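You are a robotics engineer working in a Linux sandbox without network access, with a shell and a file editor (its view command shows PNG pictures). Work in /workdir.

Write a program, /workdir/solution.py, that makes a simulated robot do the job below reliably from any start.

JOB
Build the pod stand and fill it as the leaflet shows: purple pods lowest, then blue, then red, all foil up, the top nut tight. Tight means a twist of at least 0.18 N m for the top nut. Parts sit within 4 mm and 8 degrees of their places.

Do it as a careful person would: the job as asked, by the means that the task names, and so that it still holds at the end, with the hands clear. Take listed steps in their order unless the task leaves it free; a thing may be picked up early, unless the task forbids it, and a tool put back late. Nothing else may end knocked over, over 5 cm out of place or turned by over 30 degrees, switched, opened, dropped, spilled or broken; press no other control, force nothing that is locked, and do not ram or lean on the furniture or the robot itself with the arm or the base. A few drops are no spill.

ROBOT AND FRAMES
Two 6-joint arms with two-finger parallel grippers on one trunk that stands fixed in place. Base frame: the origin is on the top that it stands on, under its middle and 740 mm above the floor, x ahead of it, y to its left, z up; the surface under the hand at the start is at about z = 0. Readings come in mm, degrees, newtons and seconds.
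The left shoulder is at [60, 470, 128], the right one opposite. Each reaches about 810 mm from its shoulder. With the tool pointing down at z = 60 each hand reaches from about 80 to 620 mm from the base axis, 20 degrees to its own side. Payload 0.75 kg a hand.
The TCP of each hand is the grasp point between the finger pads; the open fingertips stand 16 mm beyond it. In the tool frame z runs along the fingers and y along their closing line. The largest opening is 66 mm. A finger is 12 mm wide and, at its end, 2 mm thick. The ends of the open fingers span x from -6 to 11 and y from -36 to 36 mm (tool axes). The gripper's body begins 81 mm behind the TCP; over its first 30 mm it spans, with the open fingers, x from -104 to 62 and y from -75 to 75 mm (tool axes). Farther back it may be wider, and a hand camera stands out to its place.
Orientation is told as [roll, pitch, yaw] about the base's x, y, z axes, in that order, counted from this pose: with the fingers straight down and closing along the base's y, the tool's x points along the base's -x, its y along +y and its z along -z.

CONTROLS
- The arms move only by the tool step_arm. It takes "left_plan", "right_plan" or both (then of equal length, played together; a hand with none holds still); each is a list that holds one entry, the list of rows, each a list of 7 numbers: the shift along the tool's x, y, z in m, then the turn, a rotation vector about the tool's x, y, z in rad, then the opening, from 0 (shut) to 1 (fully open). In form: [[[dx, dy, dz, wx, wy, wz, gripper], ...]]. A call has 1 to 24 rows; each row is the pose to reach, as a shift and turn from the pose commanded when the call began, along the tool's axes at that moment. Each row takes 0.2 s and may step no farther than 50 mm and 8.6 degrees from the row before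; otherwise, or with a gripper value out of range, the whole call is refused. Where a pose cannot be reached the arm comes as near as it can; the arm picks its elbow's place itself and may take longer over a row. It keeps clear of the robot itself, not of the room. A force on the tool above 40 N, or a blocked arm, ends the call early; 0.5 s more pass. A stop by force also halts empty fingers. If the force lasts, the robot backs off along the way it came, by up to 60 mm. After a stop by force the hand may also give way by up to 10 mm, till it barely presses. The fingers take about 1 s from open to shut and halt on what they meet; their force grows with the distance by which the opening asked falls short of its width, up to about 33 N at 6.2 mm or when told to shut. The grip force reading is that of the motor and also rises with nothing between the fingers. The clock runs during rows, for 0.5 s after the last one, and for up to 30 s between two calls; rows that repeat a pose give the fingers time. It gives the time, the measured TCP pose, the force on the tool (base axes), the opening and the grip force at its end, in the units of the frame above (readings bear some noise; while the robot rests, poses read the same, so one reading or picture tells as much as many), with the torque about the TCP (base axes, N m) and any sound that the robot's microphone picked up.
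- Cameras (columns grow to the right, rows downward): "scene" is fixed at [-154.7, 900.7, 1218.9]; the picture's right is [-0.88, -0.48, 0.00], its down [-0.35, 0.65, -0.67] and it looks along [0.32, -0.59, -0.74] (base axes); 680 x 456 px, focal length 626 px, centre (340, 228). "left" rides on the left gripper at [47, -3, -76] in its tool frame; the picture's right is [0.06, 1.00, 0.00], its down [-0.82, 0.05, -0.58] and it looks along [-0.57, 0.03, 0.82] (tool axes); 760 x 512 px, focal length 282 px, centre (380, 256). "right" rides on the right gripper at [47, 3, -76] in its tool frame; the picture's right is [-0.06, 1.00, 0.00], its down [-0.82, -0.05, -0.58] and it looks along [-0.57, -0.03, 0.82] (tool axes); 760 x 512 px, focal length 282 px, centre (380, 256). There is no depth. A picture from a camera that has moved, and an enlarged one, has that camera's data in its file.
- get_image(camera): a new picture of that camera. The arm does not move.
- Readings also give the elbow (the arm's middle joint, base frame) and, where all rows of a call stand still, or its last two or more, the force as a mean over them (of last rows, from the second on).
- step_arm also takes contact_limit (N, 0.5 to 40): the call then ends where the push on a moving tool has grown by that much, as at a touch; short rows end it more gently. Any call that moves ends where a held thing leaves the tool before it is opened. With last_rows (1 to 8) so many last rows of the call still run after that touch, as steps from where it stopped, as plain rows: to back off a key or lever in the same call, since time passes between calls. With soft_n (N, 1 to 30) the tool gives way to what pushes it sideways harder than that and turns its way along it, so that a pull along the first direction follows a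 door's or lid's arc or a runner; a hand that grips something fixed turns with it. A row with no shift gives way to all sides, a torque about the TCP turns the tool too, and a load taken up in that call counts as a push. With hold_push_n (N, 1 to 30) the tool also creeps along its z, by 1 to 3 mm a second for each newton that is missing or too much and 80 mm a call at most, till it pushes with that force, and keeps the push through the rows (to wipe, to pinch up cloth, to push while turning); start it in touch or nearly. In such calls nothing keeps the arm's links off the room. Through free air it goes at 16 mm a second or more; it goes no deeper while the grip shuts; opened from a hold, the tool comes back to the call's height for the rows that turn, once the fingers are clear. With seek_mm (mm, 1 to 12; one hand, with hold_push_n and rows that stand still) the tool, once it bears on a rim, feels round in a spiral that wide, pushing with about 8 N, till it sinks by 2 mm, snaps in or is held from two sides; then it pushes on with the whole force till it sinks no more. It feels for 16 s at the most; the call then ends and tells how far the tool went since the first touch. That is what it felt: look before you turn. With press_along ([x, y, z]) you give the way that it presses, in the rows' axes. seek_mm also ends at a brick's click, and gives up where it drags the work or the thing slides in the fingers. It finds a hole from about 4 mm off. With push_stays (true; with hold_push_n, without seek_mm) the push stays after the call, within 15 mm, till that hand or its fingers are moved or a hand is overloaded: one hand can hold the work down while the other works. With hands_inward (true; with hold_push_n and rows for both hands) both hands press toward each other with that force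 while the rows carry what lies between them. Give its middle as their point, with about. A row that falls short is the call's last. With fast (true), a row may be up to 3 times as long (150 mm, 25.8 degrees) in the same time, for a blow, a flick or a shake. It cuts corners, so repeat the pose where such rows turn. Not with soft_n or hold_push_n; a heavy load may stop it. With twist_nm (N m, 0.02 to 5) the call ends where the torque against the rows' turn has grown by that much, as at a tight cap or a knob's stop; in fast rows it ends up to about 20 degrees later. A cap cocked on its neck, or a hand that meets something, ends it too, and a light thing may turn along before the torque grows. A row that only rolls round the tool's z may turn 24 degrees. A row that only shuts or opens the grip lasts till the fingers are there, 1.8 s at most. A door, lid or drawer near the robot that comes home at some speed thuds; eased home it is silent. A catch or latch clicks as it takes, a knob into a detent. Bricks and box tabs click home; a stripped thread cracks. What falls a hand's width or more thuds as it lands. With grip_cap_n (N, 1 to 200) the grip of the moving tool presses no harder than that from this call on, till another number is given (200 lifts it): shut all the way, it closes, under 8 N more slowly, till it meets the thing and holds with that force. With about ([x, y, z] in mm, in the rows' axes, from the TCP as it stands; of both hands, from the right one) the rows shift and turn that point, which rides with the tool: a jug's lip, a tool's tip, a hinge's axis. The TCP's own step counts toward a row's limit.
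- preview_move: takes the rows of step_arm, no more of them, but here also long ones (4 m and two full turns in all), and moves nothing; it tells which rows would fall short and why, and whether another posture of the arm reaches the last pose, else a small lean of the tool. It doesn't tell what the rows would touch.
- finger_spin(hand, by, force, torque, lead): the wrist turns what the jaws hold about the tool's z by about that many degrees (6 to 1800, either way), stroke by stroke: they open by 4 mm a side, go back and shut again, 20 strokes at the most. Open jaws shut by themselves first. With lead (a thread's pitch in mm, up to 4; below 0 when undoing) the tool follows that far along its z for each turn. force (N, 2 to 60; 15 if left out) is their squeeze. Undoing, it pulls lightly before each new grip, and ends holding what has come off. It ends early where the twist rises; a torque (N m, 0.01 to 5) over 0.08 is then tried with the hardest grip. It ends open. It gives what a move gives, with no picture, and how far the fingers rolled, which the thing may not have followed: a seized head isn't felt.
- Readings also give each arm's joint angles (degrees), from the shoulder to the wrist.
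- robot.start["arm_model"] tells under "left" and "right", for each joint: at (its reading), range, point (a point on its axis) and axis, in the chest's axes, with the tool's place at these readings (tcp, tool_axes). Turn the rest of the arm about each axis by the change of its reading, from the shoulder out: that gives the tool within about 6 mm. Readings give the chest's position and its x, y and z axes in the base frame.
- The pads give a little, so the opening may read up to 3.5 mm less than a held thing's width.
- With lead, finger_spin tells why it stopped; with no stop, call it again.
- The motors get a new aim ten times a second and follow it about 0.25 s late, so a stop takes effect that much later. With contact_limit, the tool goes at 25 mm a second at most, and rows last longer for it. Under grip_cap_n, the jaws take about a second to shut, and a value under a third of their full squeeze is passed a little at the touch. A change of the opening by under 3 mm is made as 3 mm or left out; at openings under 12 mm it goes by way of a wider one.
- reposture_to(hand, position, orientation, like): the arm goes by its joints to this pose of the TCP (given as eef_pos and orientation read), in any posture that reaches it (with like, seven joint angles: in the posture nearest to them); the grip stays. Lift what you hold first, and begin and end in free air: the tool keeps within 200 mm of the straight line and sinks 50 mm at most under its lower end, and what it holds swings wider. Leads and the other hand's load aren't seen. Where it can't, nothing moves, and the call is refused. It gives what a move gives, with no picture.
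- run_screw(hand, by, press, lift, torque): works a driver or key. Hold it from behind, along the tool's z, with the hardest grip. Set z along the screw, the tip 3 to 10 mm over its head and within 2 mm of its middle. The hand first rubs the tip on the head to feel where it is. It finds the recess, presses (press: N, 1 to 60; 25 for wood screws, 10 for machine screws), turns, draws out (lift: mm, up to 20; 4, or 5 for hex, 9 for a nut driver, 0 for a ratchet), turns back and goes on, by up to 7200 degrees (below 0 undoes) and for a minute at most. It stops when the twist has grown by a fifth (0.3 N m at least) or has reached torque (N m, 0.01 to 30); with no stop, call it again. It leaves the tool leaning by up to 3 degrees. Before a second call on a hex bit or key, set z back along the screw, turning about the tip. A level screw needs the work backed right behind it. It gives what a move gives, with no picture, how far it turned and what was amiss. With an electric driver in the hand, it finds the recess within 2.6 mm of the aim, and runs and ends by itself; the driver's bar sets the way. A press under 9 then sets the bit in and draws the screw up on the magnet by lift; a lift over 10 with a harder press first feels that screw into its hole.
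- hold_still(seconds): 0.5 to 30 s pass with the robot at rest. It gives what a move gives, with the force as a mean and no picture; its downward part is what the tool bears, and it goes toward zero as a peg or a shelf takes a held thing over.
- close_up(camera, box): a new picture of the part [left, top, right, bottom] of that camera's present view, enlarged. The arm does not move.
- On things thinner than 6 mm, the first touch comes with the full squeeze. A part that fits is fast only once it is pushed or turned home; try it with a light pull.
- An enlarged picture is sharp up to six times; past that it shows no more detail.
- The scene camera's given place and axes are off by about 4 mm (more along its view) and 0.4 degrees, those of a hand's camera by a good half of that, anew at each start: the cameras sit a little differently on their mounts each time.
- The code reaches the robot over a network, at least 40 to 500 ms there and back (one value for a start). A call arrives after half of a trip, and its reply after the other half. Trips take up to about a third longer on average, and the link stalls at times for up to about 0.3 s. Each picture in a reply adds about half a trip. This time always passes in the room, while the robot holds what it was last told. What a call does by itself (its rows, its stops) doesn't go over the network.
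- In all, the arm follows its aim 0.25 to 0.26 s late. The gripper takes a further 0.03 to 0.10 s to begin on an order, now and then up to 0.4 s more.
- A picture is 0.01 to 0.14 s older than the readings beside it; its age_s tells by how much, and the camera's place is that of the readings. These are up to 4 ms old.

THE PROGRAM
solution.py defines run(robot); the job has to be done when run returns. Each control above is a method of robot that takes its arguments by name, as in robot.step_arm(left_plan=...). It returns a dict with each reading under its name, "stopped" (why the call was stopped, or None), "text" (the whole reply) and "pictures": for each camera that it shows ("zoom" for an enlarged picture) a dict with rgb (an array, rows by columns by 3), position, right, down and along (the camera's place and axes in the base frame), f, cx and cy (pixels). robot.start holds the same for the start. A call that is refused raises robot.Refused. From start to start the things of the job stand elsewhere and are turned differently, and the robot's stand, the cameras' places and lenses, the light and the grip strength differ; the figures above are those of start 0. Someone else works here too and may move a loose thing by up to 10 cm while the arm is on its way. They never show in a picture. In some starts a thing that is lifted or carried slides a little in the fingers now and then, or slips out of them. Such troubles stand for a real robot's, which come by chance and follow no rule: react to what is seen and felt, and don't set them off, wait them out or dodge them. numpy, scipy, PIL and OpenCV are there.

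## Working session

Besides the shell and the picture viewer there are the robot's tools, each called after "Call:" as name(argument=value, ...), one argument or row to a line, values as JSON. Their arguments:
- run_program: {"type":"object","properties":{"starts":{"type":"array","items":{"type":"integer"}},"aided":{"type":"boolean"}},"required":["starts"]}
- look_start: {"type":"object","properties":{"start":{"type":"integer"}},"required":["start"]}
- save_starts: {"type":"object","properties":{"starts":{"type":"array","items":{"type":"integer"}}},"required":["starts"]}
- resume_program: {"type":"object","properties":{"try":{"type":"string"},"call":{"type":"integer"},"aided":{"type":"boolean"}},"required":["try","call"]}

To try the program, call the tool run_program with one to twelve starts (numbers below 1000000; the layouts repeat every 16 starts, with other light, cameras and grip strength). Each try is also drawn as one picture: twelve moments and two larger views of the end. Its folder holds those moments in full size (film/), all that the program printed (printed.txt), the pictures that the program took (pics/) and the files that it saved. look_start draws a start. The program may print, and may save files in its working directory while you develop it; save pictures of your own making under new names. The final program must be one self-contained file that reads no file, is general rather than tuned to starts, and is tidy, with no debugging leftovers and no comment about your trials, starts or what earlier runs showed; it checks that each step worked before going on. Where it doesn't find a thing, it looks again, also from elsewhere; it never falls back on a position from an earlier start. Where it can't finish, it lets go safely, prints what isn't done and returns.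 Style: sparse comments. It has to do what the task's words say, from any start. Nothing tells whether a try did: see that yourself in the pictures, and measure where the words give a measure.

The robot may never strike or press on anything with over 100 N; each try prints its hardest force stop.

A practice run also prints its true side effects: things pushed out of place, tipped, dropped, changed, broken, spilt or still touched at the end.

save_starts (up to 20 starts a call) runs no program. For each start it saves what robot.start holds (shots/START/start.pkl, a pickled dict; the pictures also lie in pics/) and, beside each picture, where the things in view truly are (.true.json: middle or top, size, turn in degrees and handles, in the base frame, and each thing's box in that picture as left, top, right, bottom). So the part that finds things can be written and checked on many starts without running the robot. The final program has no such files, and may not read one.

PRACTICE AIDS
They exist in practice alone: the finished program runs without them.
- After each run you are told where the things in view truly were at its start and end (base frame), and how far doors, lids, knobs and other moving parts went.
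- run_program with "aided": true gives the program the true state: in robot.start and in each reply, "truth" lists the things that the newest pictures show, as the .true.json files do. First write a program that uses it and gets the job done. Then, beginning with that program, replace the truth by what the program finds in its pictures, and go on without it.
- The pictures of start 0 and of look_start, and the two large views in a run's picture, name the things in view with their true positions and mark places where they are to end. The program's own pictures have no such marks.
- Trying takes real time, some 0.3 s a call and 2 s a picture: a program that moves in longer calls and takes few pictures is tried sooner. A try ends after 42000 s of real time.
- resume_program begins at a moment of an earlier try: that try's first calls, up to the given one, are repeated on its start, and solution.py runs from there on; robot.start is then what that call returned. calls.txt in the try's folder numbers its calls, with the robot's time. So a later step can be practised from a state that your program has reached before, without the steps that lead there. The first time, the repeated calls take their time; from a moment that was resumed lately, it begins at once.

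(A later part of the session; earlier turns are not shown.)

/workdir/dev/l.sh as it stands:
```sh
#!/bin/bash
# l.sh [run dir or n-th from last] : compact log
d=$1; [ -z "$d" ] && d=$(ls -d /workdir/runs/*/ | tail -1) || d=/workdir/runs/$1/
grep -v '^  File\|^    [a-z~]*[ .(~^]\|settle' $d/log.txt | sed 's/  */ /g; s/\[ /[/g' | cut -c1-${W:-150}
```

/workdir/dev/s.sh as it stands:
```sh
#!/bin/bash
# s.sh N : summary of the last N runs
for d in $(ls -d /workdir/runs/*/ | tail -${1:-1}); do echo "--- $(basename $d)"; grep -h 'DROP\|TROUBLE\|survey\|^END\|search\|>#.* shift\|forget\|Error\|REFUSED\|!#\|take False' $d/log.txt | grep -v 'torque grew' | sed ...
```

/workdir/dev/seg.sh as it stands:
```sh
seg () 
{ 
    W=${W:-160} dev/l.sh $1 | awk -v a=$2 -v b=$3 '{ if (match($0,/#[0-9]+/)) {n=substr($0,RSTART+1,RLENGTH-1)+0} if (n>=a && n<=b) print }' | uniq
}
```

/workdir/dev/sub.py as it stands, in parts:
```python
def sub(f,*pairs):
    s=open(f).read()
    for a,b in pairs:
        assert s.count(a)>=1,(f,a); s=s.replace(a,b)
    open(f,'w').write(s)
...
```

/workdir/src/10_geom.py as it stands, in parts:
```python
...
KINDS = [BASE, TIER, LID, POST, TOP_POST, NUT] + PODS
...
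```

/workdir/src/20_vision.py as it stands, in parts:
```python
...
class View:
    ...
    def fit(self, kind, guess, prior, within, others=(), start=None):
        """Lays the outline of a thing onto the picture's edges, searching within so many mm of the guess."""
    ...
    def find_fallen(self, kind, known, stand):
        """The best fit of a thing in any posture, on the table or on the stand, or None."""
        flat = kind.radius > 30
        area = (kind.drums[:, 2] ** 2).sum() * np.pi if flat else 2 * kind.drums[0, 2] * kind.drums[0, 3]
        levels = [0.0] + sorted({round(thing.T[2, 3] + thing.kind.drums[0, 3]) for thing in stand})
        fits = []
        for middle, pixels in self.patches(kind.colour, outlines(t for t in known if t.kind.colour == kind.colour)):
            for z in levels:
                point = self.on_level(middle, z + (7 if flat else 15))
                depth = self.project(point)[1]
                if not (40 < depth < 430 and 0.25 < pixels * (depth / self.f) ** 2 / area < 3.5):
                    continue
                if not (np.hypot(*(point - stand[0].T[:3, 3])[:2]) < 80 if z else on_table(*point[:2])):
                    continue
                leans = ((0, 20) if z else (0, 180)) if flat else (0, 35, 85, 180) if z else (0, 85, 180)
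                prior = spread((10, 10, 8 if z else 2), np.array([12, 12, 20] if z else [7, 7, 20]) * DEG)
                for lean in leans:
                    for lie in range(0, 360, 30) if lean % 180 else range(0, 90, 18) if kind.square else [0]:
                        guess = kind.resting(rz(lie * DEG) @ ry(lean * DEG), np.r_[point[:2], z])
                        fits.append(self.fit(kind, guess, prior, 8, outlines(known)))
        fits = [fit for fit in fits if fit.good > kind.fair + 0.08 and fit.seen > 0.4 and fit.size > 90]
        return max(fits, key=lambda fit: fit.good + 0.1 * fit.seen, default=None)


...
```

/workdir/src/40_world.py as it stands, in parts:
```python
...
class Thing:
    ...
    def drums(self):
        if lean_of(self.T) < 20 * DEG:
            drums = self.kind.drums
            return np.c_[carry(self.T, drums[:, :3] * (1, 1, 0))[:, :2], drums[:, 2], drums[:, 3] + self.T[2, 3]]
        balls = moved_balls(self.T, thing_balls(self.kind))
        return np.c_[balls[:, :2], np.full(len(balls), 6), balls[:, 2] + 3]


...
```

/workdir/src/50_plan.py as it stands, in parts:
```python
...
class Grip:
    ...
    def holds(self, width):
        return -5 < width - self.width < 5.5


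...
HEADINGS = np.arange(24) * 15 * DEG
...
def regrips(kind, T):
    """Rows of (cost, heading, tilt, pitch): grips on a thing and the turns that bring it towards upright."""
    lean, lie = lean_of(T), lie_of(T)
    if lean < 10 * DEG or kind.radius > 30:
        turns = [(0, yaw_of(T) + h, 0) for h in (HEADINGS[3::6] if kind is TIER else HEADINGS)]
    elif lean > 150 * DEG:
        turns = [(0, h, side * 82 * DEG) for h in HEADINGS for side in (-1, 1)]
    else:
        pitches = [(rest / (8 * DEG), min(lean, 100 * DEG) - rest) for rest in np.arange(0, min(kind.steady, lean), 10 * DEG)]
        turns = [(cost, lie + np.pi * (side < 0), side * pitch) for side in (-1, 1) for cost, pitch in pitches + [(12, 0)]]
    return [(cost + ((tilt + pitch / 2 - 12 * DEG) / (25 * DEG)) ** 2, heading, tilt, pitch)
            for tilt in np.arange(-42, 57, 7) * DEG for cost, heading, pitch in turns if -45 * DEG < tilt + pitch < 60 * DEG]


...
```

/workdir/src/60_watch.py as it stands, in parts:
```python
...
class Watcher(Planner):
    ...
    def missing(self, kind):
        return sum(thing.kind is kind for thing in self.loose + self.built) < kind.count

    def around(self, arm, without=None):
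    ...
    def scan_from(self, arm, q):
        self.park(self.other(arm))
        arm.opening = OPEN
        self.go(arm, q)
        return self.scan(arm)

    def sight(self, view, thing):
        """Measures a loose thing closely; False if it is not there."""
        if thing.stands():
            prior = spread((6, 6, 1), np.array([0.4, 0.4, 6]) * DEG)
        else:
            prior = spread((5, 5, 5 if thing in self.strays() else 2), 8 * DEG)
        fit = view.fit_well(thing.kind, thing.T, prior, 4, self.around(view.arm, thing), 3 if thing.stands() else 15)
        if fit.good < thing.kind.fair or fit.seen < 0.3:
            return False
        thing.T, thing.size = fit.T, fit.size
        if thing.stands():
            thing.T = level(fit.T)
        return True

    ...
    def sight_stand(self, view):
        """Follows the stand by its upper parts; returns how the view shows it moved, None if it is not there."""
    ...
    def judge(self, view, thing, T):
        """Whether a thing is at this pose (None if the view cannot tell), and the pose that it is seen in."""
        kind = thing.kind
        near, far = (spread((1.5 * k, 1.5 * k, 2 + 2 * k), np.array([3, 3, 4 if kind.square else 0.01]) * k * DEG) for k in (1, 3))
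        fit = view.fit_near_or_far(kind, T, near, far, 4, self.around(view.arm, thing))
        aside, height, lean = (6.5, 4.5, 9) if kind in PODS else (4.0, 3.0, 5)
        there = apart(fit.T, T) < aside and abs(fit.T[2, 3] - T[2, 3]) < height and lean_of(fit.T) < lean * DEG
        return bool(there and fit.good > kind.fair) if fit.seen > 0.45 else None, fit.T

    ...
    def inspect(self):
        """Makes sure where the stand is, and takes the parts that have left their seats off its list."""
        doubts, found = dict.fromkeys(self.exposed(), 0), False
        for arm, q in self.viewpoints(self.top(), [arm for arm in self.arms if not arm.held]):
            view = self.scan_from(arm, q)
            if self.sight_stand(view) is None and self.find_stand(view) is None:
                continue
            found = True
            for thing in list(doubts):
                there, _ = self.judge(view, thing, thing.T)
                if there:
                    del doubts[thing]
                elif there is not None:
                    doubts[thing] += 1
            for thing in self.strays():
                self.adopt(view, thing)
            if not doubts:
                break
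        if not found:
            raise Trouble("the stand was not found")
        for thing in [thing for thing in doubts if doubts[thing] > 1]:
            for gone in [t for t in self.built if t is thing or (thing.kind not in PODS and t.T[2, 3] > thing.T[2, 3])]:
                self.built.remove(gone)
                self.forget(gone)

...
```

```bash
cd /workdir && H=70 dev/s.sh 3
```

```text
--- 034_start12
 #48 survey 21 things; missing [] surplus []
DROP #58 tier at [553.6 209.1 59.7]
TROUBLE #58 drop
 >#60 forget tier [547.5 214.3 54.2] lean 0['free', 'recover', 'build']
 >#68 forget tier [237.7 210.2 0. ] lean 0['take', 'fetch', 'advance']
TROUBLE #68 the tier is no longer there
 >#73 search tier
DROP #108 purple pod at [359.7 70.6 70.9]
TROUBLE #108 drop
 >#110 forget purple pod [350.6 72.2 57.2] lean 0['free', 'recover', 'build']
 >#112 search purple pod
DROP #148 purple pod at [398.8 -444.9 107.5]
TROUBLE #148 drop
 >#150 forget purple pod [392.3 -447.2 95.3] lean 0['free', 'recover', 'build']
 >#152 search purple pod
 >#182 shift purple pod [516.8 -98.4 14.6] lean 86
DROP #192 purple pod at [519.5 -90.6 77.2]
TROUBLE #192 drop
 >#194 forget purple pod [513.8 -95.5 69.7] lean 79['free', 'recover', 'build']
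 >#218 shift purple pod [463.6 -420.1 27.7] lean 178
 >#238 shift purple pod [153.6 -131.9 23.8] lean 98
 #242 take False w 66.0 q [50.7 22.3 98.2 32.5 88.6 41.5]
 >#242 shift purple pod [141.8 -128.7 17.2] lean 84
 !#271 step_arm None ['heard: thud'] ['_play_drop', 'lead', 'follow', 'go', 'hover', 'line_up']
DROP #271 purple pod at [232.7 38.4 112.8]
TROUBLE #271 drop
 >#273 forget purple pod [236.9 36.1 108.9] lean 1['free', 'recover', 'build']
DROP #340 tier at [345.7 20.7 125.6]
TROUBLE #340 drop
 >#342 forget tier [349.2 23.5 119.7] lean 0['free', 'recover', 'build']
 >#353 forget post [348.1 20.7 30. ] lean 0['inspect', 'recover', 'build']
 >#353 search post
 #415 search raised Trouble: a post was not found
TROUBLE #415 a post was not found
 >#425 forget purple pod [346.7 68.2 20. ] lean 0['inspect', 'recover', 'build']
 >#425 forget purple pod [300.6 18.4 20. ] lean 0['inspect', 'recover', 'build']
 >#425 forget purple pod [396.5 22.1 20. ] lean 0['inspect', 'recover', 'build']
 >#425 forget purple pod [350.4 -27.7 20. ] lean 0['inspect', 'recover', 'build']
 >#425 search purple pod
 >#454 forget purple pod [300.6 19. 20.5] lean 2['take', 'fetch', 'advance']
 #454 take False w 66.0 q [-61. 16.2 89.8 -2.6 55.6 0.7]
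 >#454 search purple pod
 #484 take False w 65.8 q [56.2 20.3 84.9 2.3 55.8 -6.1]
 #486 take False w 65.8 q [66.8 18.9 88.9 -7.2 46.9 15.2]
 >#486 shift purple pod [397.6 40.2 32.2] lean 131
TROUBLE #486 the purple pod cannot be reached
 >#496 forget purple pod [350.4 -27.6 20. ] lean 0['inspect', 'recover', 'build']
 >#496 forget purple pod [300.8 18.7 20. ] lean 0['inspect', 'recover', 'build']
 >#496 search purple pod
 #553 take False w 66.0 q [-67.8 21.5 82.4 13.1 66.2 -56.1]
 >#553 shift purple pod [397.6 40.2 32.2] lean 131
 #556 take False w 65.8 q [54.1 38.1 56.8 0.4 85.1 69.4]
 >#556 shift purple pod [397.6 40.2 32.2] lean 131
 >#561 forget purple pod [352.8 -34.2 0. ] lean 0['take', 'shift', 'fetch']
TROUBLE #561 the purple pod is no longer there
 >#564 shift purple pod [403.8 42.9 15.3] lean 73
 >#583 shift purple pod [403.8 42.9 15.3] lean 73
TROUBLE #583 the purple pod cannot be reached
 >#586 shift purple pod [403.8 42.9 15.3] lean 73
TROUBLE #586 the purple pod cannot be reached
 >#588 shift purple pod [403.8 42.9 15.3] lean 73
TROUBLE #588 the purple pod cannot be reached
 >#590 shift purple pod [403.8 42.9 15.3] lean 73
TROUBLE #590 the purple pod cannot be reached
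 >#592 shift purple pod [403.8 42.9 15.3] lean 73
TROUBLE #592 the purple pod cannot be reached
END #593 t 1482.8 cpu 458
--- 034_start6
 #48 survey 21 things; missing [] surplus []
 >#53 forget tier [567.1 192.7 0. ] lean 0['take', 'fetch', 'advance']
TROUBLE #53 the tier is no longer there
 >#58 search tier
DROP #74 tier at [350.5 14.6 84.1]
TROUBLE #74 drop
 >#76 forget tier [350.7 17.1 66. ] lean 1['free', 'recover', 'build']
 >#79 search tier
 >#81 shift tier [403.7 -1.6 17.6] lean 0
DROP #130 purple pod at [468.7 -102.5 72.4]
TROUBLE #130 drop
 >#132 forget purple pod [444.8 -57.8 61.9] lean 0['free', 'recover', 'build']
 >#134 search purple pod
DROP #198 purple pod at [351.1 -337.5 58.2]
TROUBLE #198 drop
 >#200 forget purple pod [345.5 -341.7 55.7] lean 0['free', 'recover', 'build']
 >#202 search purple pod
 >#228 shift purple pod [502.4 -79.5 26.3] lean 179
 >#253 shift purple pod [402.7 248.4 21.7] lean 98
 #257 take False w 65.6 q [-62.6 26.8 100.3 51.1 85.1 -128.2]
 >#257 shift purple pod [403.1 256.2 14.8] lean 82
DROP #282 purple pod at [409.5 60.1 100.9]
TROUBLE #282 drop
 >#284 forget purple pod [359.4 40.2 88.8] lean 0['free', 'recover', 'build']
 >#287 search purple pod
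DROP #325 post at [485.6 16.7 99.6]
TROUBLE #325 drop
 >#327 forget post [442.8 13.4 98.5] lean 0['free', 'recover', 'build']
 >#330 search post
DROP #368 tier at [304. 410.6 40.6]
TROUBLE #368 drop
 >#370 forget tier [299.6 414.4 53. ] lean 0['free', 'recover', 'build']
 >#376 search tier
DROP #411 blue pod at [487.5 -342. 71.2]
TROUBLE #411 drop
 >#413 forget blue pod [481.5 -300.6 81.9] lean 1['free', 'recover', 'build']
 >#415 search blue pod
 !#449 step_arm None ['heard: thud'] ['_play_drop', 'lead', 'follow', 'go', 'hover', 'line_up']
DROP #449 blue pod at [498.2 -256.6 140.2]
TROUBLE #449 drop
 >#451 forget blue pod [494.8 -218.2 138.1] lean 3['free', 'recover', 'build']
 >#453 search blue pod
 !#489 step_arm None ['heard: thud'] ['_play_drop', 'lead', 'follow', 'go', 'hover', 'line_up']
DROP #489 blue pod at [413.3 -122.3 125.4]
TROUBLE #489 drop
 >#491 forget blue pod [412.2 -69.4 118.9] lean 3['free', 'recover', 'build']
 >#493 search blue pod
 >#523 shift blue pod [496.1 -418. 15.1] lean 79
 >#534 forget nut [470.5 -161. 0. ] lean 0['take_in', 'scan', 'put_down']
DROP #552 blue pod at [487. -263. 104.5]
TROUBLE #552 drop
 >#554 forget blue pod [481.2 -267.1 96.4] lean 0['free', 'recover', 'build']
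 >#556 search blue pod
 >#558 shift blue pod [537.3 -252.6 27.2] lean 179
 >#579 shift blue pod [402.1 -232.1 22.6] lean 98
 #583 take False w 66.0 q [64.5 28.3 97.7 -50.7 85. 133.7]
 >#583 shift blue pod [407.9 -234.5 15.9] lean 80
 >#603 forget red pod [462.1 -33.8 0. ] lean 0['take_in', 'scan', 'put_down']
 >#603 forget post [521.2 -27.6 13.1] lean 90['take_in', 'scan', 'put_down']
 >#603 forget nut [473.1 -159.9 0. ] lean 0['take_in', 'scan', 'put_down']
 >#633 search post
 >#636 shift post [520.5 16.8 13.2] lean 91
 #638 take False w 66.0 q [33.1 42.8 62.5 41.1 55.3 -70.6]
 >#638 shift post [519. 16.3 14.6] lean 90
 !#652 step_arm stopped in row 5 (left hand): the held thing left the tool; the commanded pose is now the measured one ['heard: thud', 'stopped in row 5 (left hand): the 
TROUBLE #652 stopped in row 5 (left hand): the held thing left the tool; the commanded pose is now the measured one
 >#654 forget post [481.6 260.9 52.5] lean 90['free', 'recover', 'build']
 >#657 search post
 >#664 shift post [359.8 282. 11.3] lean 84
DROP #694 post at [550.1 162. 74.2]
--- 034_start9
 #48 survey 21 things; missing [] surplus []
DROP #57 tier at [546.5 169.3 74.8]
TROUBLE #57 drop
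 >#59 forget tier [539.5 171.5 54.9] lean 0['free', 'recover', 'build']
 >#61 search tier
 >#91 forget purple pod [496.1 -232.2 0. ] lean 0['take', 'fetch', 'advance']
TROUBLE #91 the purple pod is no longer there
DROP #107 purple pod at [310.6 -25.8 104.3]
TROUBLE #107 drop
 >#109 forget purple pod [299. -23.8 98.1] lean 0['free', 'recover', 'build']
 >#112 search purple pod
DROP #148 purple pod at [497.3 -303.9 66.2]
TROUBLE #148 drop
 >#150 forget purple pod [488.6 -309. 54.3] lean 1['free', 'recover', 'build']
DROP #228 post at [422.7 -44.3 119.3]
TROUBLE #228 drop
 >#230 forget post [415.7 -43.7 103.4] lean 0['free', 'recover', 'build']
 >#233 search post
 >#260 shift post [444.9 27.3 14.9] lean 91
TROUBLE #271 the post cannot be seated as it is held
DROP #302 tier at [545.9 162.1 48.3]
TROUBLE #302 drop
 >#304 forget tier [540.8 167.2 49. ] lean 1['free', 'recover', 'build']
 >#306 search tier
DROP #338 blue pod at [435.1 -233.6 55.6]
TROUBLE #338 drop
 >#340 forget blue pod [426.9 -238.8 55.9] lean 0['free', 'recover', 'build']
DROP #379 blue pod at [431.7 -259.1 37.6]
TROUBLE #379 drop
 >#381 forget blue pod [425.3 -265.8 49.7] lean 1['free', 'recover', 'build']
 !#416 step_arm None ['heard: thud'] ['_play_drop', 'lead', 'follow', 'go', 'hover', 'line_up']
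DROP #416 blue pod at [378.4 -115.6 128.4]
TROUBLE #416 drop
 >#418 forget blue pod [361.6 -94.6 116.6] lean 1['free', 'recover', 'build']
 >#421 search blue pod
 >#447 shift blue pod [463.6 -152.3 26.7] lean 179
 >#464 shift blue pod [248.6 -228.9 20.7] lean 97
 #467 take False w 65.9 q [20.4 7.4 122.1 37.1 74.4 47.7]
 >#467 shift blue pod [243.6 -220.3 14.7] lean 79
 !#496 step_arm None ['heard: thud'] ['_play_drop', 'lead', 'follow', 'go', 'hover', 'line_up']
DROP #496 blue pod at [226.4 36.8 139. ]
TROUBLE #496 drop
 >#498 forget blue pod [255.3 6.2 139.8] lean 2['free', 'recover', 'build']
 >#500 search blue pod
 >#503 shift blue pod [215. 93.1 13. ] lean 80
 >#547 shift post [478.4 -289.8 52.3] lean 128
 >#550 forget post [478.4 -289.8 52.3] lean 128['take', 'shift', 'fetch']
 #550 take False w 65.5 q [41.9 47.3 51.3 -32.8 109.2 -49.2]
 >#550 search post
 >#552 shift post [484.5 -322.7 16.8] lean 90
DROP #560 post at [489.3 -323.4 90.1]
TROUBLE #560 drop
 >#562 forget post [483.9 -323.8 70.4] lean 90['free', 'recover', 'build']
 >#564 search post
 >#566 shift post [485.2 -355.1 16.8] lean 90
DROP #638 red pod at [160.1 -13.8 50.4]
TROUBLE #638 drop
 >#640 forget red pod [156.9 -3.6 51.9] lean 0['free', 'recover', 'build']
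 >#643 search red pod
 !#682 step_arm None ['heard: thud'] ['_play_drop', 'lead', 'follow', 'go', 'hover', 'line_up']
DROP #682 red pod at [348.4 -64.3 201.7]
TROUBLE #682 drop
 >#684 forget red pod [307.1 -34.8 206.6] lean 0['free', 'recover', 'build']
 >#687 search red pod
 !#731 step_arm None ['heard: thud'] ['_play_drop', 'lead', 'follow', 'go', 'hover', 'line_up']
DROP #731 red pod at [416.4 -179.3 149.2]
TROUBLE #731 drop
 >#733 forget red pod [395. -140.8 167.2] lean 1['free', 'recover', 'build']
 >#736 search red pod
 >#742 shift red pod [392.9 -123.4 15.4] lean 81
```

```bash
cd /workdir && . dev/seg.sh; seg 034_start6 48 58; echo; seg 034_start12 62 69; echo; seg 034_start9 86 92; grep -h "fit#.* sight " runs/034_*/log.txt | awk '{print $3,$4,$5,$6,$7,$8,$9}' | head -0; cat dev/ov.py
```

```text
 #48 survey 21 things; missing [] surplus []
 left [-0.4 -0.2 0. 1.2 -2. -1.9 -3. 2.6 -0.8]
 right [0.2 0.4 -0.8 -0.1 0.2 -2.8 3. -2.6 3.7]
== #48 t 68.8 cpu 47 built 1 loose 20 
 >#48 take tier [567.7 192.6 0. ] lean 0 left tilt 19 heading -48 cost 3.4
 fit#51 sight tier good 0.83 seen 1.00 size 2254 d [0. -0. 0.5 -0.1 0.1 -0. ]
 fit#53 sight tier good 0.16 seen 0.77 size 2138 d [-0. -21.1 0. -0.2 -0.2 -16.9]
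 >#53 forget tier [567.1 192.7 0. ] lean 0['take', 'fetch', 'advance']
 #53 take raised Trouble: the tier is no longer there
TROUBLE #53 the tier is no longer there
 >#55 inspect 
 fit#58 sight_stand stand good 0.82 seen 0.92 size 841 d [-1. -1.1 1.1 -0.2 0.1 -0.3]
 #58 inspect built 1
== #58 t 118.4 cpu 51 built 1 loose 19 
 >#58 search tier

 fit#63 sight_stand stand good 0.89 seen 0.92 size 845 d [-0.5 -1.2 0.8 -0.2 0.1 0.4]
 #63 inspect built 1
== #63 t 133.2 cpu 51 built 1 loose 20 
 >#63 take tier [237.4 210.3 0. ] lean 0 left tilt 11 heading -54 cost 3.8
 fit#66 sight tier good 0.73 seen 1.00 size 2249 d [-0. -0. 1.5 -0.1 0.1 0. ]
 fit#68 sight tier good 0.03 seen 0.77 size 2461 d [9.1 1.5 -0.1 0. 0. 3.5]
 >#68 forget tier [237.7 210.2 0. ] lean 0['take', 'fetch', 'advance']
 #68 take raised Trouble: the tier is no longer there
TROUBLE #68 the tier is no longer there

 fit#86 sight_stand stand good 0.96 seen 0.54 size 573 d [-0.1 0.1 0.9 -0.1 0.2 0.2]
 fit#86 judge tier good 0.86 seen 0.96 size 2164 d [0.1 -0.1 0.8 0.1 0.2 -0.3]
== #86 t 174.6 cpu 52 built 2 loose 19 
 >#86 take purple pod [496.8 -231.1 0. ] lean 0 right tilt 19 heading 29 cost 0.4
 fit#89 sight purple pod good 0.73 seen 1.00 size 321 d [-0.1 -0.1 0.5 -0.1 0.2 -0. ]
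 fit#91 sight purple pod good 0.01 seen 1.00 size 433 d [0.9 -0.5 0. 0. 0. 0. ]
 >#91 forget purple pod [496.1 -232.2 0. ] lean 0['take', 'fetch', 'advance']
 #91 take raised Trouble: the purple pod is no longer there
TROUBLE #91 the purple pod is no longer there
 >#92 inspect 
# ov.py run n n n ... : montage of overlays (or raw pictures)
exec(open('/workdir/dev/all.py').read())
import os
run=sys.argv[1]; V=None; ims=[]
for a in sys.argv[2:]:
    raw=a.endswith('r'); n=int(a.rstrip('r')); f=f'/workdir/runs/{run}/ov_{n:04d}.jpg'
    if os.path.exists(f) and not raw: im=cv2.imread(f)
    else:
        V=V or load_all(f'/workdir/runs/{run}/views.pkl'); im=cv2.imdecode(min(V,key=lambda d:abs(d['n']-n))['png'],1)[...,::-1]
    im=bright(im,max(np.percentile(im,97),120)).copy(); cv2.putText(im,str(n),(5,20),0,.7,(0,0,255),2); ims.append(im)
while len(ims)%2 and len(ims)>1: ims.append(ims[0]*0)
if os.path.exists('/tmp/a.png'): os.remove('/tmp/a.png')
cv2.imwrite('/tmp/a.png',np.vstack([np.hstack(ims[i:i+2]) for i in range(0,len(ims),2)]))
```

```bash
cd /workdir && python dev/ov.py 034_start6 51 53 && cp /tmp/a.png /tmp/b.png && python dev/ov.py 034_start9 89 91 && python -c "
import cv2,numpy as np
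cv2.imwrite('/tmp/a.png',np.vstack([cv2.imread('/tmp/b.png'),cv2.imread('/tmp/a.png')]))"; grep -h "fit#.* sight " runs/034_*/log.txt | awk '{k=$3; if ($4=="pod"||$4=="post") {g=$6} else {g=$5}; printf "%s:%s ", substr(k,1,2), g}' | fold -w 200
```

```text
ti:0.74 ti:0.72 ti:0.73 ti:0.03 ti:0.73 ti:0.73 pu:0.87 pu:0.84 pu:0.90 pu:0.79 pu:0.92 pu:0.80 pu:0.89 pu:0.72 pu:0.94 pu:0.92 pu:0.87 pu:0.71 pu:0.96 pu:0.95 pu:0.88 pu:0.87 pu:0.74 pu:0.85 pu:0.73 
pu:0.88 pu:0.77 po:0.96 po:0.95 ti:0.73 ti:0.69 pu:0.50 pu:0.62 pu:0.73 pu:0.62 pu:0.77 pu:0.54 re:0.94 re:0.88 ti:0.83 ti:0.16 ti:0.79 ti:0.80 ti:0.83 ti:0.85 ti:0.86 ti:0.82 pu:0.92 pu:0.82 pu:0.90 
pu:0.78 pu:0.94 pu:0.81 pu:0.92 pu:0.82 pu:0.90 pu:0.84 pu:0.97 pu:0.94 pu:0.96 pu:0.88 pu:0.73 pu:0.90 pu:0.86 pu:0.76 pu:0.72 po:0.96 po:0.95 po:0.97 po:0.90 ti:0.78 ti:0.75 ti:0.84 ti:0.84 bl:0.96 
bl:0.95 bl:0.97 bl:0.94 bl:0.96 bl:0.96 bl:0.96 bl:0.93 bl:0.94 bl:0.90 bl:0.96 bl:0.95 bl:0.93 bl:1.00 bl:0.96 bl:0.94 bl:0.95 bl:0.93 bl:0.95 bl:0.85 bl:0.97 bl:0.98 bl:0.98 po:0.85 po:1.00 po:0.99 
po:0.65 po:0.63 po:0.93 po:0.96 po:0.98 po:0.98 ti:0.80 ti:0.75 ti:0.58 ti:0.47 re:0.95 re:0.86 re:0.96 re:0.92 re:0.97 re:0.96 re:0.98 re:0.98 re:0.95 re:0.95 ti:0.82 ti:0.78 ti:0.89 ti:0.79 pu:0.73 
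pu:0.01 pu:0.76 pu:0.77 pu:0.91 pu:0.87 pu:0.75 pu:0.68 pu:0.82 pu:0.68 pu:0.81 pu:0.77 pu:0.91 pu:0.80 po:0.86 po:0.95 po:0.89 po:0.98 po:0.95 po:0.88 ti:0.85 ti:0.77 ti:0.81 ti:0.74 bl:0.96 bl:0.94 
bl:0.94 bl:0.88 bl:0.96 bl:0.98 bl:0.96 bl:0.90 bl:0.98 bl:0.97 bl:0.91 bl:0.84 bl:0.95 bl:0.93 bl:0.83 bl:0.79 bl:0.93 bl:0.97 bl:0.83 bl:0.94 bl:0.96 bl:0.95 bl:0.94 po:0.39 po:0.70 po:0.83 po:0.75 
po:0.84 po:0.89 po:0.98 ti:0.78 ti:0.72 re:0.96 re:0.93 re:0.97 re:0.89 re:0.95 re:0.95 re:0.97 re:0.97 re:0.95 re:0.94 re:0.49 re:0.96 re:0.95 
```

View /tmp/a.png

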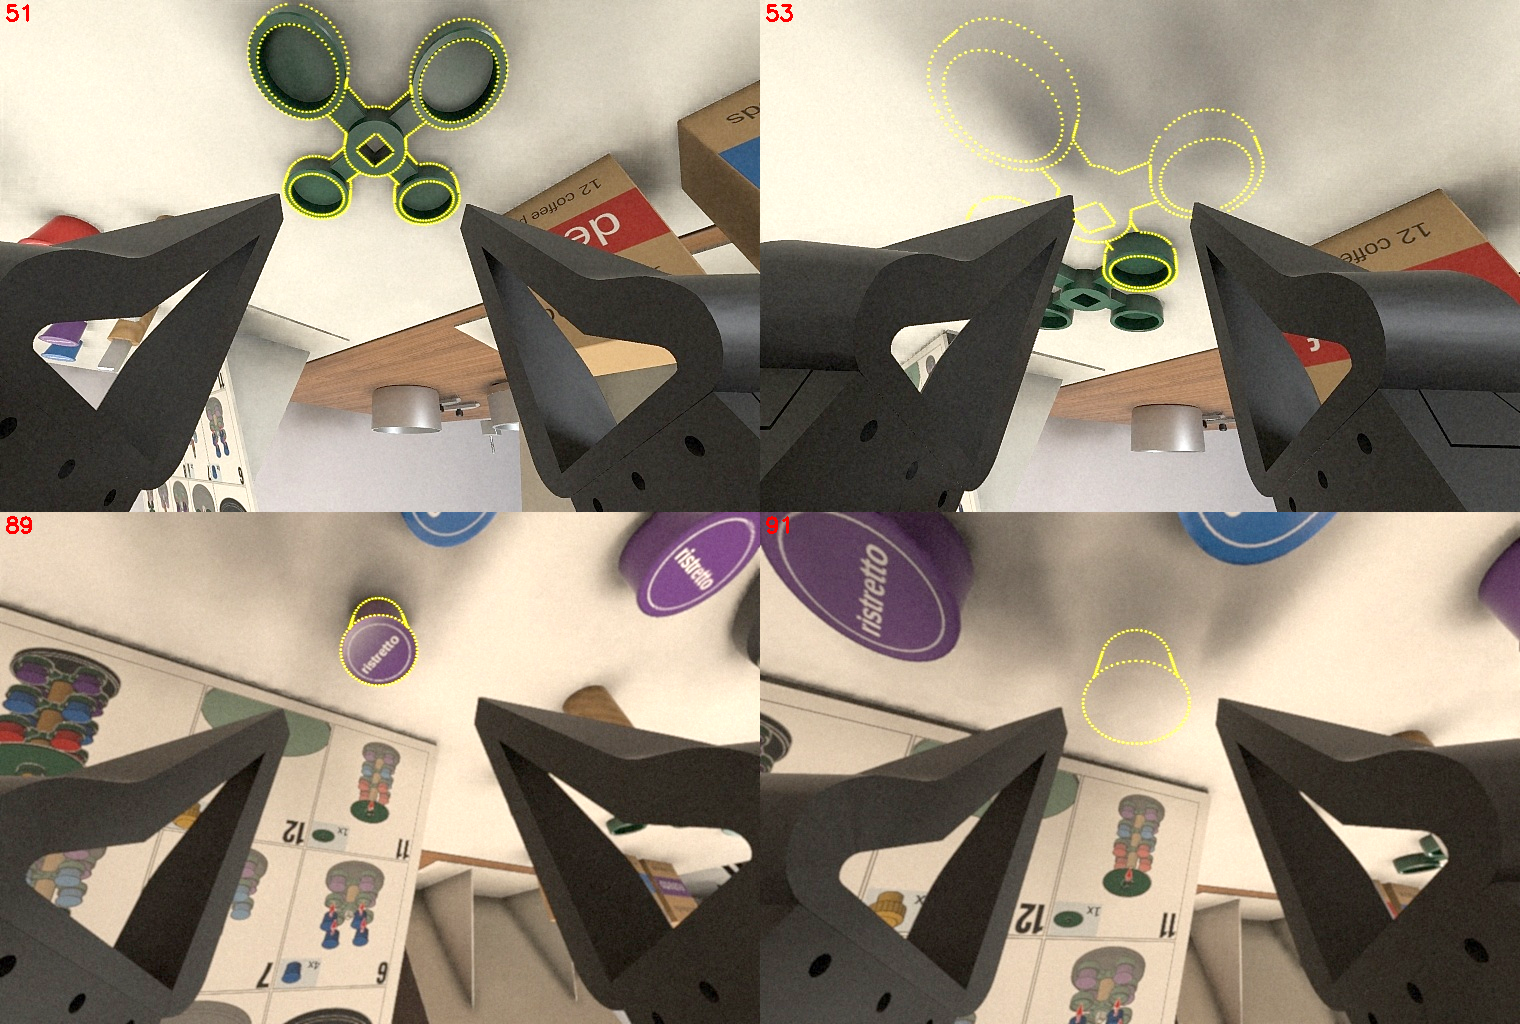

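```bash
cd /workdir && . dev/seg.sh; seg 034_start6 800 905 | grep -v "fit#\|set_fingers\|touch" | head -70; echo; seg 034_start9 731 790 | grep -v "fit#\|set_fingers\|touch" | head -30; cat dev/st.py
```

```text
 #804 take True w 35.2 q [10.7 -1.1 121.9 19.1 47.9 -57.3]
== #804 t 1509.4 cpu 293 built 14 loose 6 red pod held
== #820 t 1529.6 cpu 294 built 15 loose 6 
 >#820 take red pod [189.9 -246.1 0. ] lean 0 right tilt 19 heading 106 cost 1.1
 #827 take True w 35.2 q [47.9 -18.5 140.1 20.2 49.6 -66.6]
== #827 t 1543.7 cpu 297 built 15 loose 5 red pod held
 !#828 step_arm None ['heard: thud'] ['_play_drop', 'lead', 'follow', 'go', 'hover', 'line_up']
DROP #828 red pod at [285.4 -59.3 181.6]
TROUBLE #828 drop
 >#830 forget red pod [291.4 -16.1 195.8] lean 2['free', 'recover', 'build']
 >#830 inspect 
 #832 inspect built 15
== #832 t 1552.7 cpu 299 built 15 loose 5 
 >#832 search red pod
 fallen#834 red pod None
 fallen#837 red pod None
 fallen#840 red pod (array([272.4, 50.3, 12.2]), 84, np.float64(0.94), np.float64(1.0))
== #840 t 1573.8 cpu 305 built 15 loose 6 
 >#840 take red pod [97. -264.6 0. ] lean 0 right tilt 19 heading 166 cost 2.1
 #848 take True w 35.2 q [62.9 -19.7 141.8 20.4 64.3 -110. ]
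== #848 t 1590.5 cpu 307 built 15 loose 5 red pod held
== #864 t 1612.8 cpu 310 built 16 loose 5 
 >#864 shift red pod [304.9 -151.6 26.4] lean 177
 >#864 take red pod [304.9 -151.6 26.4] lean 177 left tilt 42 heading -45 cost 1.0
DROP #876 red pod at [308.4 -154.1 117.3]
 #876 take raised Interrupted: drop
 #876 shift raised Interrupted: drop
TROUBLE #876 drop
 >#878 forget red pod [305.8 -150.2 80.8] lean 179['free', 'recover', 'build']
 >#878 inspect 
 #884 inspect built 16
== #884 t 1659.3 cpu 315 built 16 loose 4 
 >#884 search red pod
 fallen#886 red pod (array([305.9, -151.3, 28.8]), 178, np.float64(0.91), np.float64(1.0))
== #886 t 1663.3 cpu 316 built 16 loose 5 
 >#886 shift red pod [272.4 50.3 12.2] lean 84
 #886 shift raised Trouble: the red pod cannot be reached
TROUBLE #886 the red pod cannot be reached
 >#887 inspect 
 #889 inspect built 16
== #889 t 1668.6 cpu 318 built 16 loose 5 
 >#889 shift red pod [272.4 50.3 12.2] lean 84
 #889 shift raised Trouble: the red pod cannot be reached
TROUBLE #889 the red pod cannot be reached
 >#889 inspect 
 #891 inspect built 16
== #891 t 1671.3 cpu 319 built 16 loose 5 
 >#891 shift red pod [272.4 50.3 12.2] lean 84
 #891 shift raised Trouble: the red pod cannot be reached
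TROUBLE #891 the red pod cannot be reached
 >#891 inspect 
 #893 inspect built 16
== #893 t 1673.9 cpu 321 built 16 loose 5 
 >#893 shift red pod [272.4 50.3 12.2] lean 84
 #893 shift raised Trouble: the red pod cannot be reached
TROUBLE #893 the red pod cannot be reached
 >#893 inspect 
 #895 inspect built 16
== #895 t 1676.5 cpu 323 built 16 loose 5 
 >#895 shift red pod [272.4 50.3 12.2] lean 84
 #895 shift raised Trouble: the red pod cannot be reached
TROUBLE #895 the red pod cannot be reached
 >#895 inspect 
 #897 inspect built 16
== #897 t 1679.1 cpu 324 built 16 loose 5 
 >#897 shift red pod [272.4 50.3 12.2] lean 84
 #897 shift raised Trouble: the red pod cannot be reached
TROUBLE #897 the red pod cannot be reached
 >#897 inspect 
 #899 inspect built 16

 !#731 step_arm None ['heard: thud'] ['_play_drop', 'lead', 'follow', 'go', 'hover', 'line_up']
DROP #731 red pod at [416.4 -179.3 149.2]
TROUBLE #731 drop
 >#733 forget red pod [395. -140.8 167.2] lean 1['free', 'recover', 'build']
 >#733 inspect 
 #736 inspect built 16
== #736 t 1546.6 cpu 297 built 16 loose 4 
 >#736 search red pod
 fallen#739 red pod None
 fallen#742 red pod (array([368.9, -217.9, 15.2]), 80, np.float64(0.71), np.float64(0.78))
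== #742 t 1563.8 cpu 301 built 16 loose 5 
 >#742 shift red pod [392.9 -123.4 15.4] lean 81
 >#742 take red pod [368.9 -217.9 15.2] lean 80 right tilt 21 heading -79 cost 6.9
 >#745 forget red pod [368.9 -217.9 15.2] lean 80['take', 'shift', 'fetch']
 #745 take False w 65.9 q [50.7 22.2 88.8 -17.5 82.3 135.1]
== #745 t 1577.4 cpu 305 built 16 loose 4 
 >#745 search red pod
 fallen#748 red pod (array([368. , -209.1, 27.4]), 180, np.float64(0.93), np.float64(1.0))
== #748 t 1585.6 cpu 306 built 16 loose 5 
 >#748 shift red pod [392.9 -123.4 15.4] lean 81
 >#748 take red pod [368. -209.1 27.4] lean 180 right tilt -42 heading -15 cost 2.0
 #756 take True w 33.1 q [27.3 33.1 81.6 25.7 97.2 40.2]
 >#756 put_down red pod
== #765 t 1629.0 cpu 316 built 16 loose 5 
 >#765 shift red pod [392.9 -123.4 15.4] lean 81
 #765 shift raised Trouble: the red pod cannot be reached
TROUBLE #765 the red pod cannot be reached
 >#765 inspect 
 #767 inspect built 16
== #767 t 1632.3 cpu 318 built 16 loose 5 
# load a snapshot offline: b = state(run, n)
exec(open('/workdir/dev/all.py').read())
def state(run,n):
    S=load_all(f'/workdir/runs/{run}/states.pkl'); s=[x for x in S if x[0]==n][0][2]
    b=Builder(FakeRobot(pickle.load(open(f'/workdir/runs/{run}/start.pkl','rb'))))
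    K=KN; th=lambda t: t and Thing(K[t[0]],t[1],t[2])
    for a,d in zip(b.arms,s['arms']):
        a.note(d['reply']); a.errors,a.friction.extra,a.mount,a.white,a.aim,a.opening,a.held,a.grasp,a.q=d['errors'],d['extra'],d['mount'],d['white'],d['aim'],d['opening'],th(d['held']),d['grasp'],d['q']
        if d.get('grip'): a.grip=Grip(0,0,0,0,0); a.grip.__dict__.update(d['grip']); a.attempts=d['attempts']
    b.loose,b.built=[th(t) for t in s['loose']],[th(t) for t in s['built']]
    return b
```

```bash
cd /workdir && . dev/seg.sh; seg 034_start12 330 356 | head -40; sed -n 336,348p runs/034_start12/calls.txt | cut -c1-150; python dev/ov.py 034_start12 344r 346r 349r 353r
```

```text
 fit#332 sight tier good 0.73 seen 0.97 size 2243 d [-0. 0. 0.9 -0. 0. -0. ]
 fit#334 sight tier good 0.69 seen 0.76 size 2590 d [-0. 0.1 0.6 0. -0.2 0.1]
 #337 set_fingers w 32.7 gf 33.0 F [-6. 3.4 2.2] M [2. 16. -2.]
 #338 take True w 32.4 q [-27.7 29.4 79.7 0. 53.8 -6.5]
== #338 t 662.6 cpu 124 built 7 loose 13 tier held
DROP #340 tier at [345.7 20.7 125.6]
TROUBLE #340 drop
 #342 set_fingers w 0.0 gf 24.1 F [2.5 -1.8 -0.1] M [1. -6. -3.]
 >#342 forget tier [349.2 23.5 119.7] lean 0['free', 'recover', 'build']
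 >#342 inspect 
 fit#345 sight_stand stand good 0.47 seen 0.93 size 2128 d [0.5 -1.7 -0.1 -0.4 0.1 -0.1]
 fit#345 judge tier good 0.48 seen 0.46 size 750 d [0. 0.1 0.5 0.5 -0.5 -0.2]
 fit#345 judge tier good 0.52 seen 0.23 size 396 d [3.8 -1.3 -4.5 -5.3 -15.3 0.3]
 fit#345 judge purple pod good 0.50 seen 0.56 size 119 d [0.2 0.2 -1.2 -3.2 0.7 -0. ]
 fit#345 judge purple pod good 0.50 seen 0.56 size 118 d [0.3 0.4 -1.5 -3.3 0.6 -0. ]
 fit#345 judge purple pod good 0.77 seen 0.73 size 209 d [0.2 -1.9 1.9 -1.6 -1.6 0. ]
 fit#345 judge purple pod good 0.77 seen 0.74 size 214 d [0.1 -3. 2.6 -3.1 -1.4 0. ]
 fit#345 judge purple pod good 0.52 seen 0.71 size 155 d [0.6 -0.6 -0.5 -0.9 -1.5 0. ]
 fit#345 judge purple pod good 0.70 seen 0.64 size 137 d [1.2 3.7 -7.4 -0.9 12.7 0. ]
 fit#345 judge purple pod good 0.54 seen 0.80 size 229 d [-0.8 -0.8 2.9 1.8 1. -0. ]
 fit#345 judge purple pod good 0.54 seen 0.75 size 229 d [-2. -1.1 3.5 1.3 2.9 -0. ]
 fit#345 judge post good 0.46 seen 0.86 size 355 d [-0.9 -1.1 -3.5 -3.4 2.3 -0.8]
 fit#345 judge post good 0.46 seen 0.86 size 355 d [-1.1 -1.4 -4.2 -4. 2.8 -1.2]
 fit#348 sight_stand stand good 0.52 seen 0.92 size 2113 d [-0.4 1.5 1. 0. -0.1 -0.1]
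 fit#348 judge purple pod good 0.69 seen 0.81 size 231 d [-0.3 -0.1 0.8 -0.6 0.2 0. ]
 fit#348 judge purple pod good 0.71 seen 0.81 size 231 d [-0.6 0.2 1. -0.1 0.5 0. ]
 fit#348 judge purple pod good 0.44 seen 0.71 size 158 d [0.2 0.1 -0.8 -0.1 0. -0. ]
 fit#348 judge purple pod good 0.63 seen 0.60 size 127 d [5.4 -4.2 -11.1 7.8 9.6 0. ]
 fit#348 judge purple pod good 0.31 seen 0.51 size 108 d [-0.3 0.3 1.9 -4.8 -2.5 -0. ]
 fit#348 judge purple pod good 0.45 seen 0.55 size 111 d [2. -0. -1.4 11.2 2.7 -0. ]
 fit#348 judge post good 0.50 seen 1.00 size 427 d [-0.4 0.6 1.7 -0.5 -0.1 -1.1]
 fit#348 judge post good 0.50 seen 1.00 size 429 d [-0.5 0.8 2.3 -0.7 -0.2 -1.1]
 fit#350 sight_stand stand good 0.47 seen 0.87 size 1889 d [0.7 0.2 0.6 -0. 0.2 0.1]
 fit#350 judge purple pod good 0.08 seen 0.59 size 114 d [-0.1 0.8 -0.5 -1.9 0.5 0. ]
 fit#350 judge purple pod good 0.12 seen 0.58 size 109 d [-0.6 -1.4 -2.2 3. 9.4 0. ]
 fit#350 judge purple pod good 0.67 seen 0.72 size 181 d [-0.2 -0.1 0.8 0.1 0.4 0. ]
 fit#350 judge purple pod good 0.67 seen 0.72 size 181 d [-0.4 -0.1 0.9 0.2 0.7 -0. ]
 fit#350 judge post good 0.35 seen 0.87 size 351 d [-0.7 0.6 -1.4 -0.1 1.7 -1. ]
 fit#350 judge post good 0.41 seen 0.84 size 317 d [9.3 2.2 -8.9 0.7 -1.6 -0. ]
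 fit#353 sight_stand stand good 0.45 seen 0.88 size 1988 d [-1.2 -2.6 0.1 -0.3 -0.2 0.1]
336 659.4 s step_arm
337 660.7 s step_arm
338 662.6 s step_arm
339 665.9 s step_arm
340 667.4 s step_arm
341 668.3 s reposture_to
342 669.8 s step_arm
343 673.4 s step_arm
344 677.1 s step_arm
345 677.3 s get_image
346 686.5 s step_arm
347 689.8 s step_arm
348 690.0 s get_image
```

View /tmp/a.png

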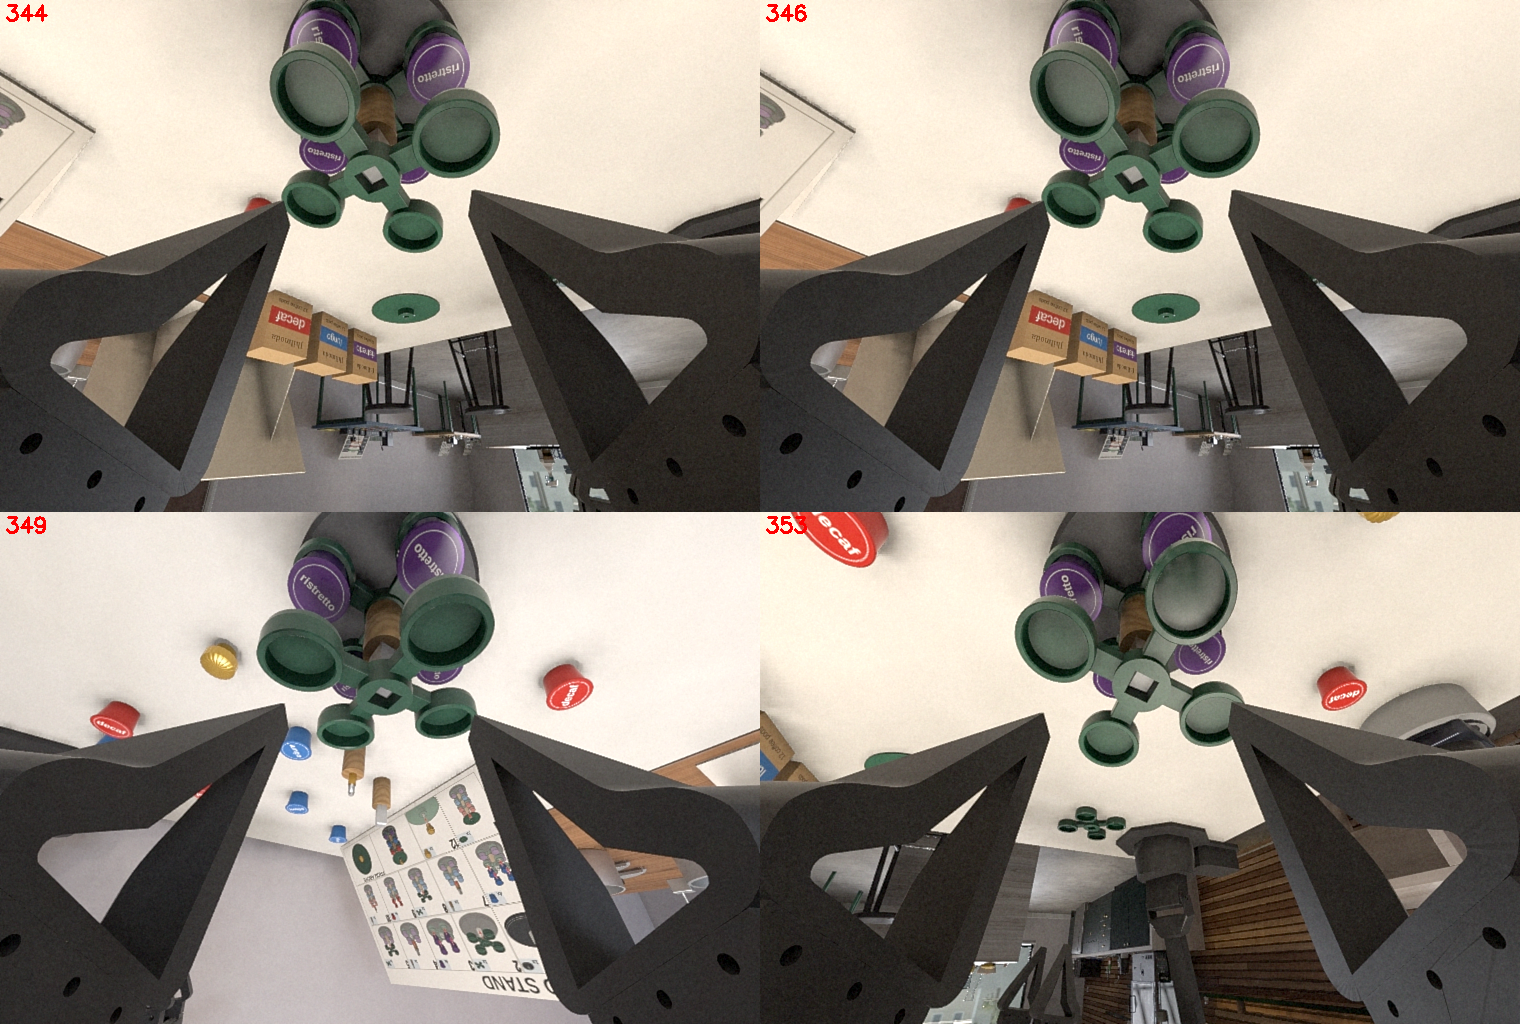

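```bash
cd /workdir && cp -r src bak/src_ctx5 && cat dev/sub.py && python - <<'E'
exec(open('dev/sub.py').read())
sub('src/20_vision.py', '''sorted({round(thing.T[2, 3] + thing.kind.drums[0, 3]) for thing in stand})''', '''sorted({round(thing.T[2, 3] + top) for thing in stand for top in thing.kind.drums[:, 3]})''')
sub('src/50_plan.py', '''        return -5 < width - self.width < 5.5''', '''        return abs(width - self.width) < (self.taking - self.width) / 2''')
sub('src/50_plan.py', '''for cost, pitch in pitches + [(12, 0)]]
''', '''for cost, pitch in pitches + [(12, 0)]]
        turns += [(18, h, 0) for h in HEADINGS[::2] if kind.height < 30]
''')
sub('src/60_watch.py', '''        return sum(thing.kind is kind for thing in self.loose + self.built) < kind.count
''', '''        held = [arm.held for arm in self.arms if arm.held]
        return sum(thing.kind is kind for thing in self.loose + self.built + held) < kind.count
''')
sub('src/60_watch.py', '''    def sight(self, view, thing):''', '''    def spot(self, view, kind):
        """Notes a missing thing that the view shows fallen."""
        if self.missing(kind) and (fit := view.find_fallen(kind, self.loose + self.built, self.built)):
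            self.loose.append(Thing(kind, fit.T, fit.size))

    def sight(self, view, thing):''')
sub('src/60_watch.py', '''            view = self.scan_from(arm, q)
            if self.missing(kind) and (fit := view.find_fallen(kind, self.loose + self.built, self.built)):
                self.loose.append(Thing(kind, fit.T, fit.size))
''', '''            self.spot(self.scan_from(arm, q), kind)
''')
sub('src/60_watch.py', '''            view = self.scan_from(arm, q)
            if self.sight_stand(view) is None and''', '''            view = self.scan_from(arm, q)
            for kind in KINDS:
                self.spot(view, kind)
            if self.sight_stand(view) is None and''')
sub('src/60_watch.py', '''        return bool(there and fit.good > kind.fair) if fit.seen > 0.45 else None, fit.T''', '''        unclear = fit.seen < 0.45 or (there and 0.35 < fit.good < kind.fair)
        return None if unclear else bool(there and fit.good > kind.fair), fit.T''')
E
cat dev/j.py | head -40; cat dev/all.py
```

```text
def sub(f,*pairs):
    s=open(f).read()
    for a,b in pairs:
        assert s.count(a)>=1,(f,a); s=s.replace(a,b)
    open(f,'w').write(s)
def between(f,a,b,new):
    s=open(f).read(); i=s.index(a); j=s.index(b,i) if b else len(s); open(f,'w').write(s[:i]+new+s[j:])
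exec(open('/workdir/dev/all.py').read())
from multiprocessing import Pool
def one(run):
    out=[]
    V=load_all(run+'/views.pkl')
    for d in V:
        if d['held'] or d['caller'][0]!='insert': continue
        v=view_of(d); b=Builder.__new__(Builder); b.built,b.loose=v.built,v.loose
        class A: held=None
        v.arm=A; thing=b.loose[-1]
        if b.sight_stand(v) is None: out.append((run[-10:],d['n'],'nostand')); continue
        t=time.time(); ok=b.adopt(v,thing)
        others=[b.judge(v,p,p.T)[0] for p in b.exposed() if p.kind in PODS and p is not thing]
        if not ok or False in others: out.append((run[-10:],d['n'],thing.kind.name,ok,others))
    return out
if __name__=='__main__':
    for o in Pool(2).map(one,sorted(glob.glob('/workdir/runs/03[012]_*'))): print(o)
    V=load_all('/workdir/runs/031_start7/views.pkl')
    for d in V:
        if d['n'] in (373,376,379,381):
            v=view_of(d); b=Builder.__new__(Builder); b.built,b.loose=v.built,v.loose
            class A: held=None
            v.arm=A; thing=b.strays()[0]; seat=min(b.seats_for(thing.kind),key=lambda s:apart(s.T,thing.T)); r=b.judge(v,thing,seat.T); print(d['n'],r[0],mmdeg(difference(r[1],seat.T)))
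import sys,pickle,time,glob,json; sys.path.insert(0,'/workdir/dev')
from mont import mont
for f in sorted(glob.glob('/workdir/src/*.py')): exec(compile(open(f).read(),f,'exec'))
np.set_printoptions(suppress=True,precision=2,linewidth=200)
def draw(v,fits,text=True):
    im=np.ascontiguousarray(v.rgb[...,::-1])
    for f in fits:
        r=f.kind.shape.outline(carry(inverse(f.T),v.T[:3,3])); P=carry(f.T,r[:,:3]); P=P[v.shows(P)]
        uv=v.project(P)[0]
        for p in uv-.5: cv2.circle(im,(int(p[0]*16),int(p[1]*16)),8,(0,255,255),-1,cv2.LINE_AA,4)
        if text and len(uv): cv2.putText(im,f'{f.kind.name[:6]} {getattr(f,"good",0):.2f}',tuple(int(a) for a in uv.min(0)),0,.5,(255,255,255),1,cv2.LINE_AA)
    return im
class FakeRobot:
    def __init__(s,start): s.start=start
def bench0(n=0,cls=None): return (cls or Bench)(FakeRobot(pickle.load(open(f'/workdir/shots/{n}/start.pkl','rb'))))
KN={k.name:k for k in KINDS}
def load_all(path):
    out=[]
    with open(path,'rb') as f:
        while True:
            try: out.append(pickle.load(f))
            except EOFError: return out
def view_of(d,rgb=None):
    rgb=cv2.imdecode(d['png'],1) if rgb is None else rgb
    v=View(dict(f=d['f'],cx=d['centre'][0],cy=d['centre'][1],rgb=rgb,position=d['T'][:3,3],right=d['T'][:3,0],down=d['T'][:3,1],along=d['T'][:3,2]),d['white']); v.fingers=[(finger_shape(d['width']),d['tool'])]; v.d=d
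    v.built=[Thing(KN[k],T,s) for k,T,s in d['built']]; v.loose=[Thing(KN[k],T,s) for k,T,s in d['loose']]; return v
def mmdeg(d): return np.r_[d[:3], np.degrees(d[3:])]
def bright(im,top=150): return (255*np.clip(im/top,0,1)**.8).astype(np.uint8)Traceback (most recent call last):
  File "<stdin>", line 2, in <module>
  File "<string>", line 3, in sub
ValueError: too many values to unpack (expected 2)
```

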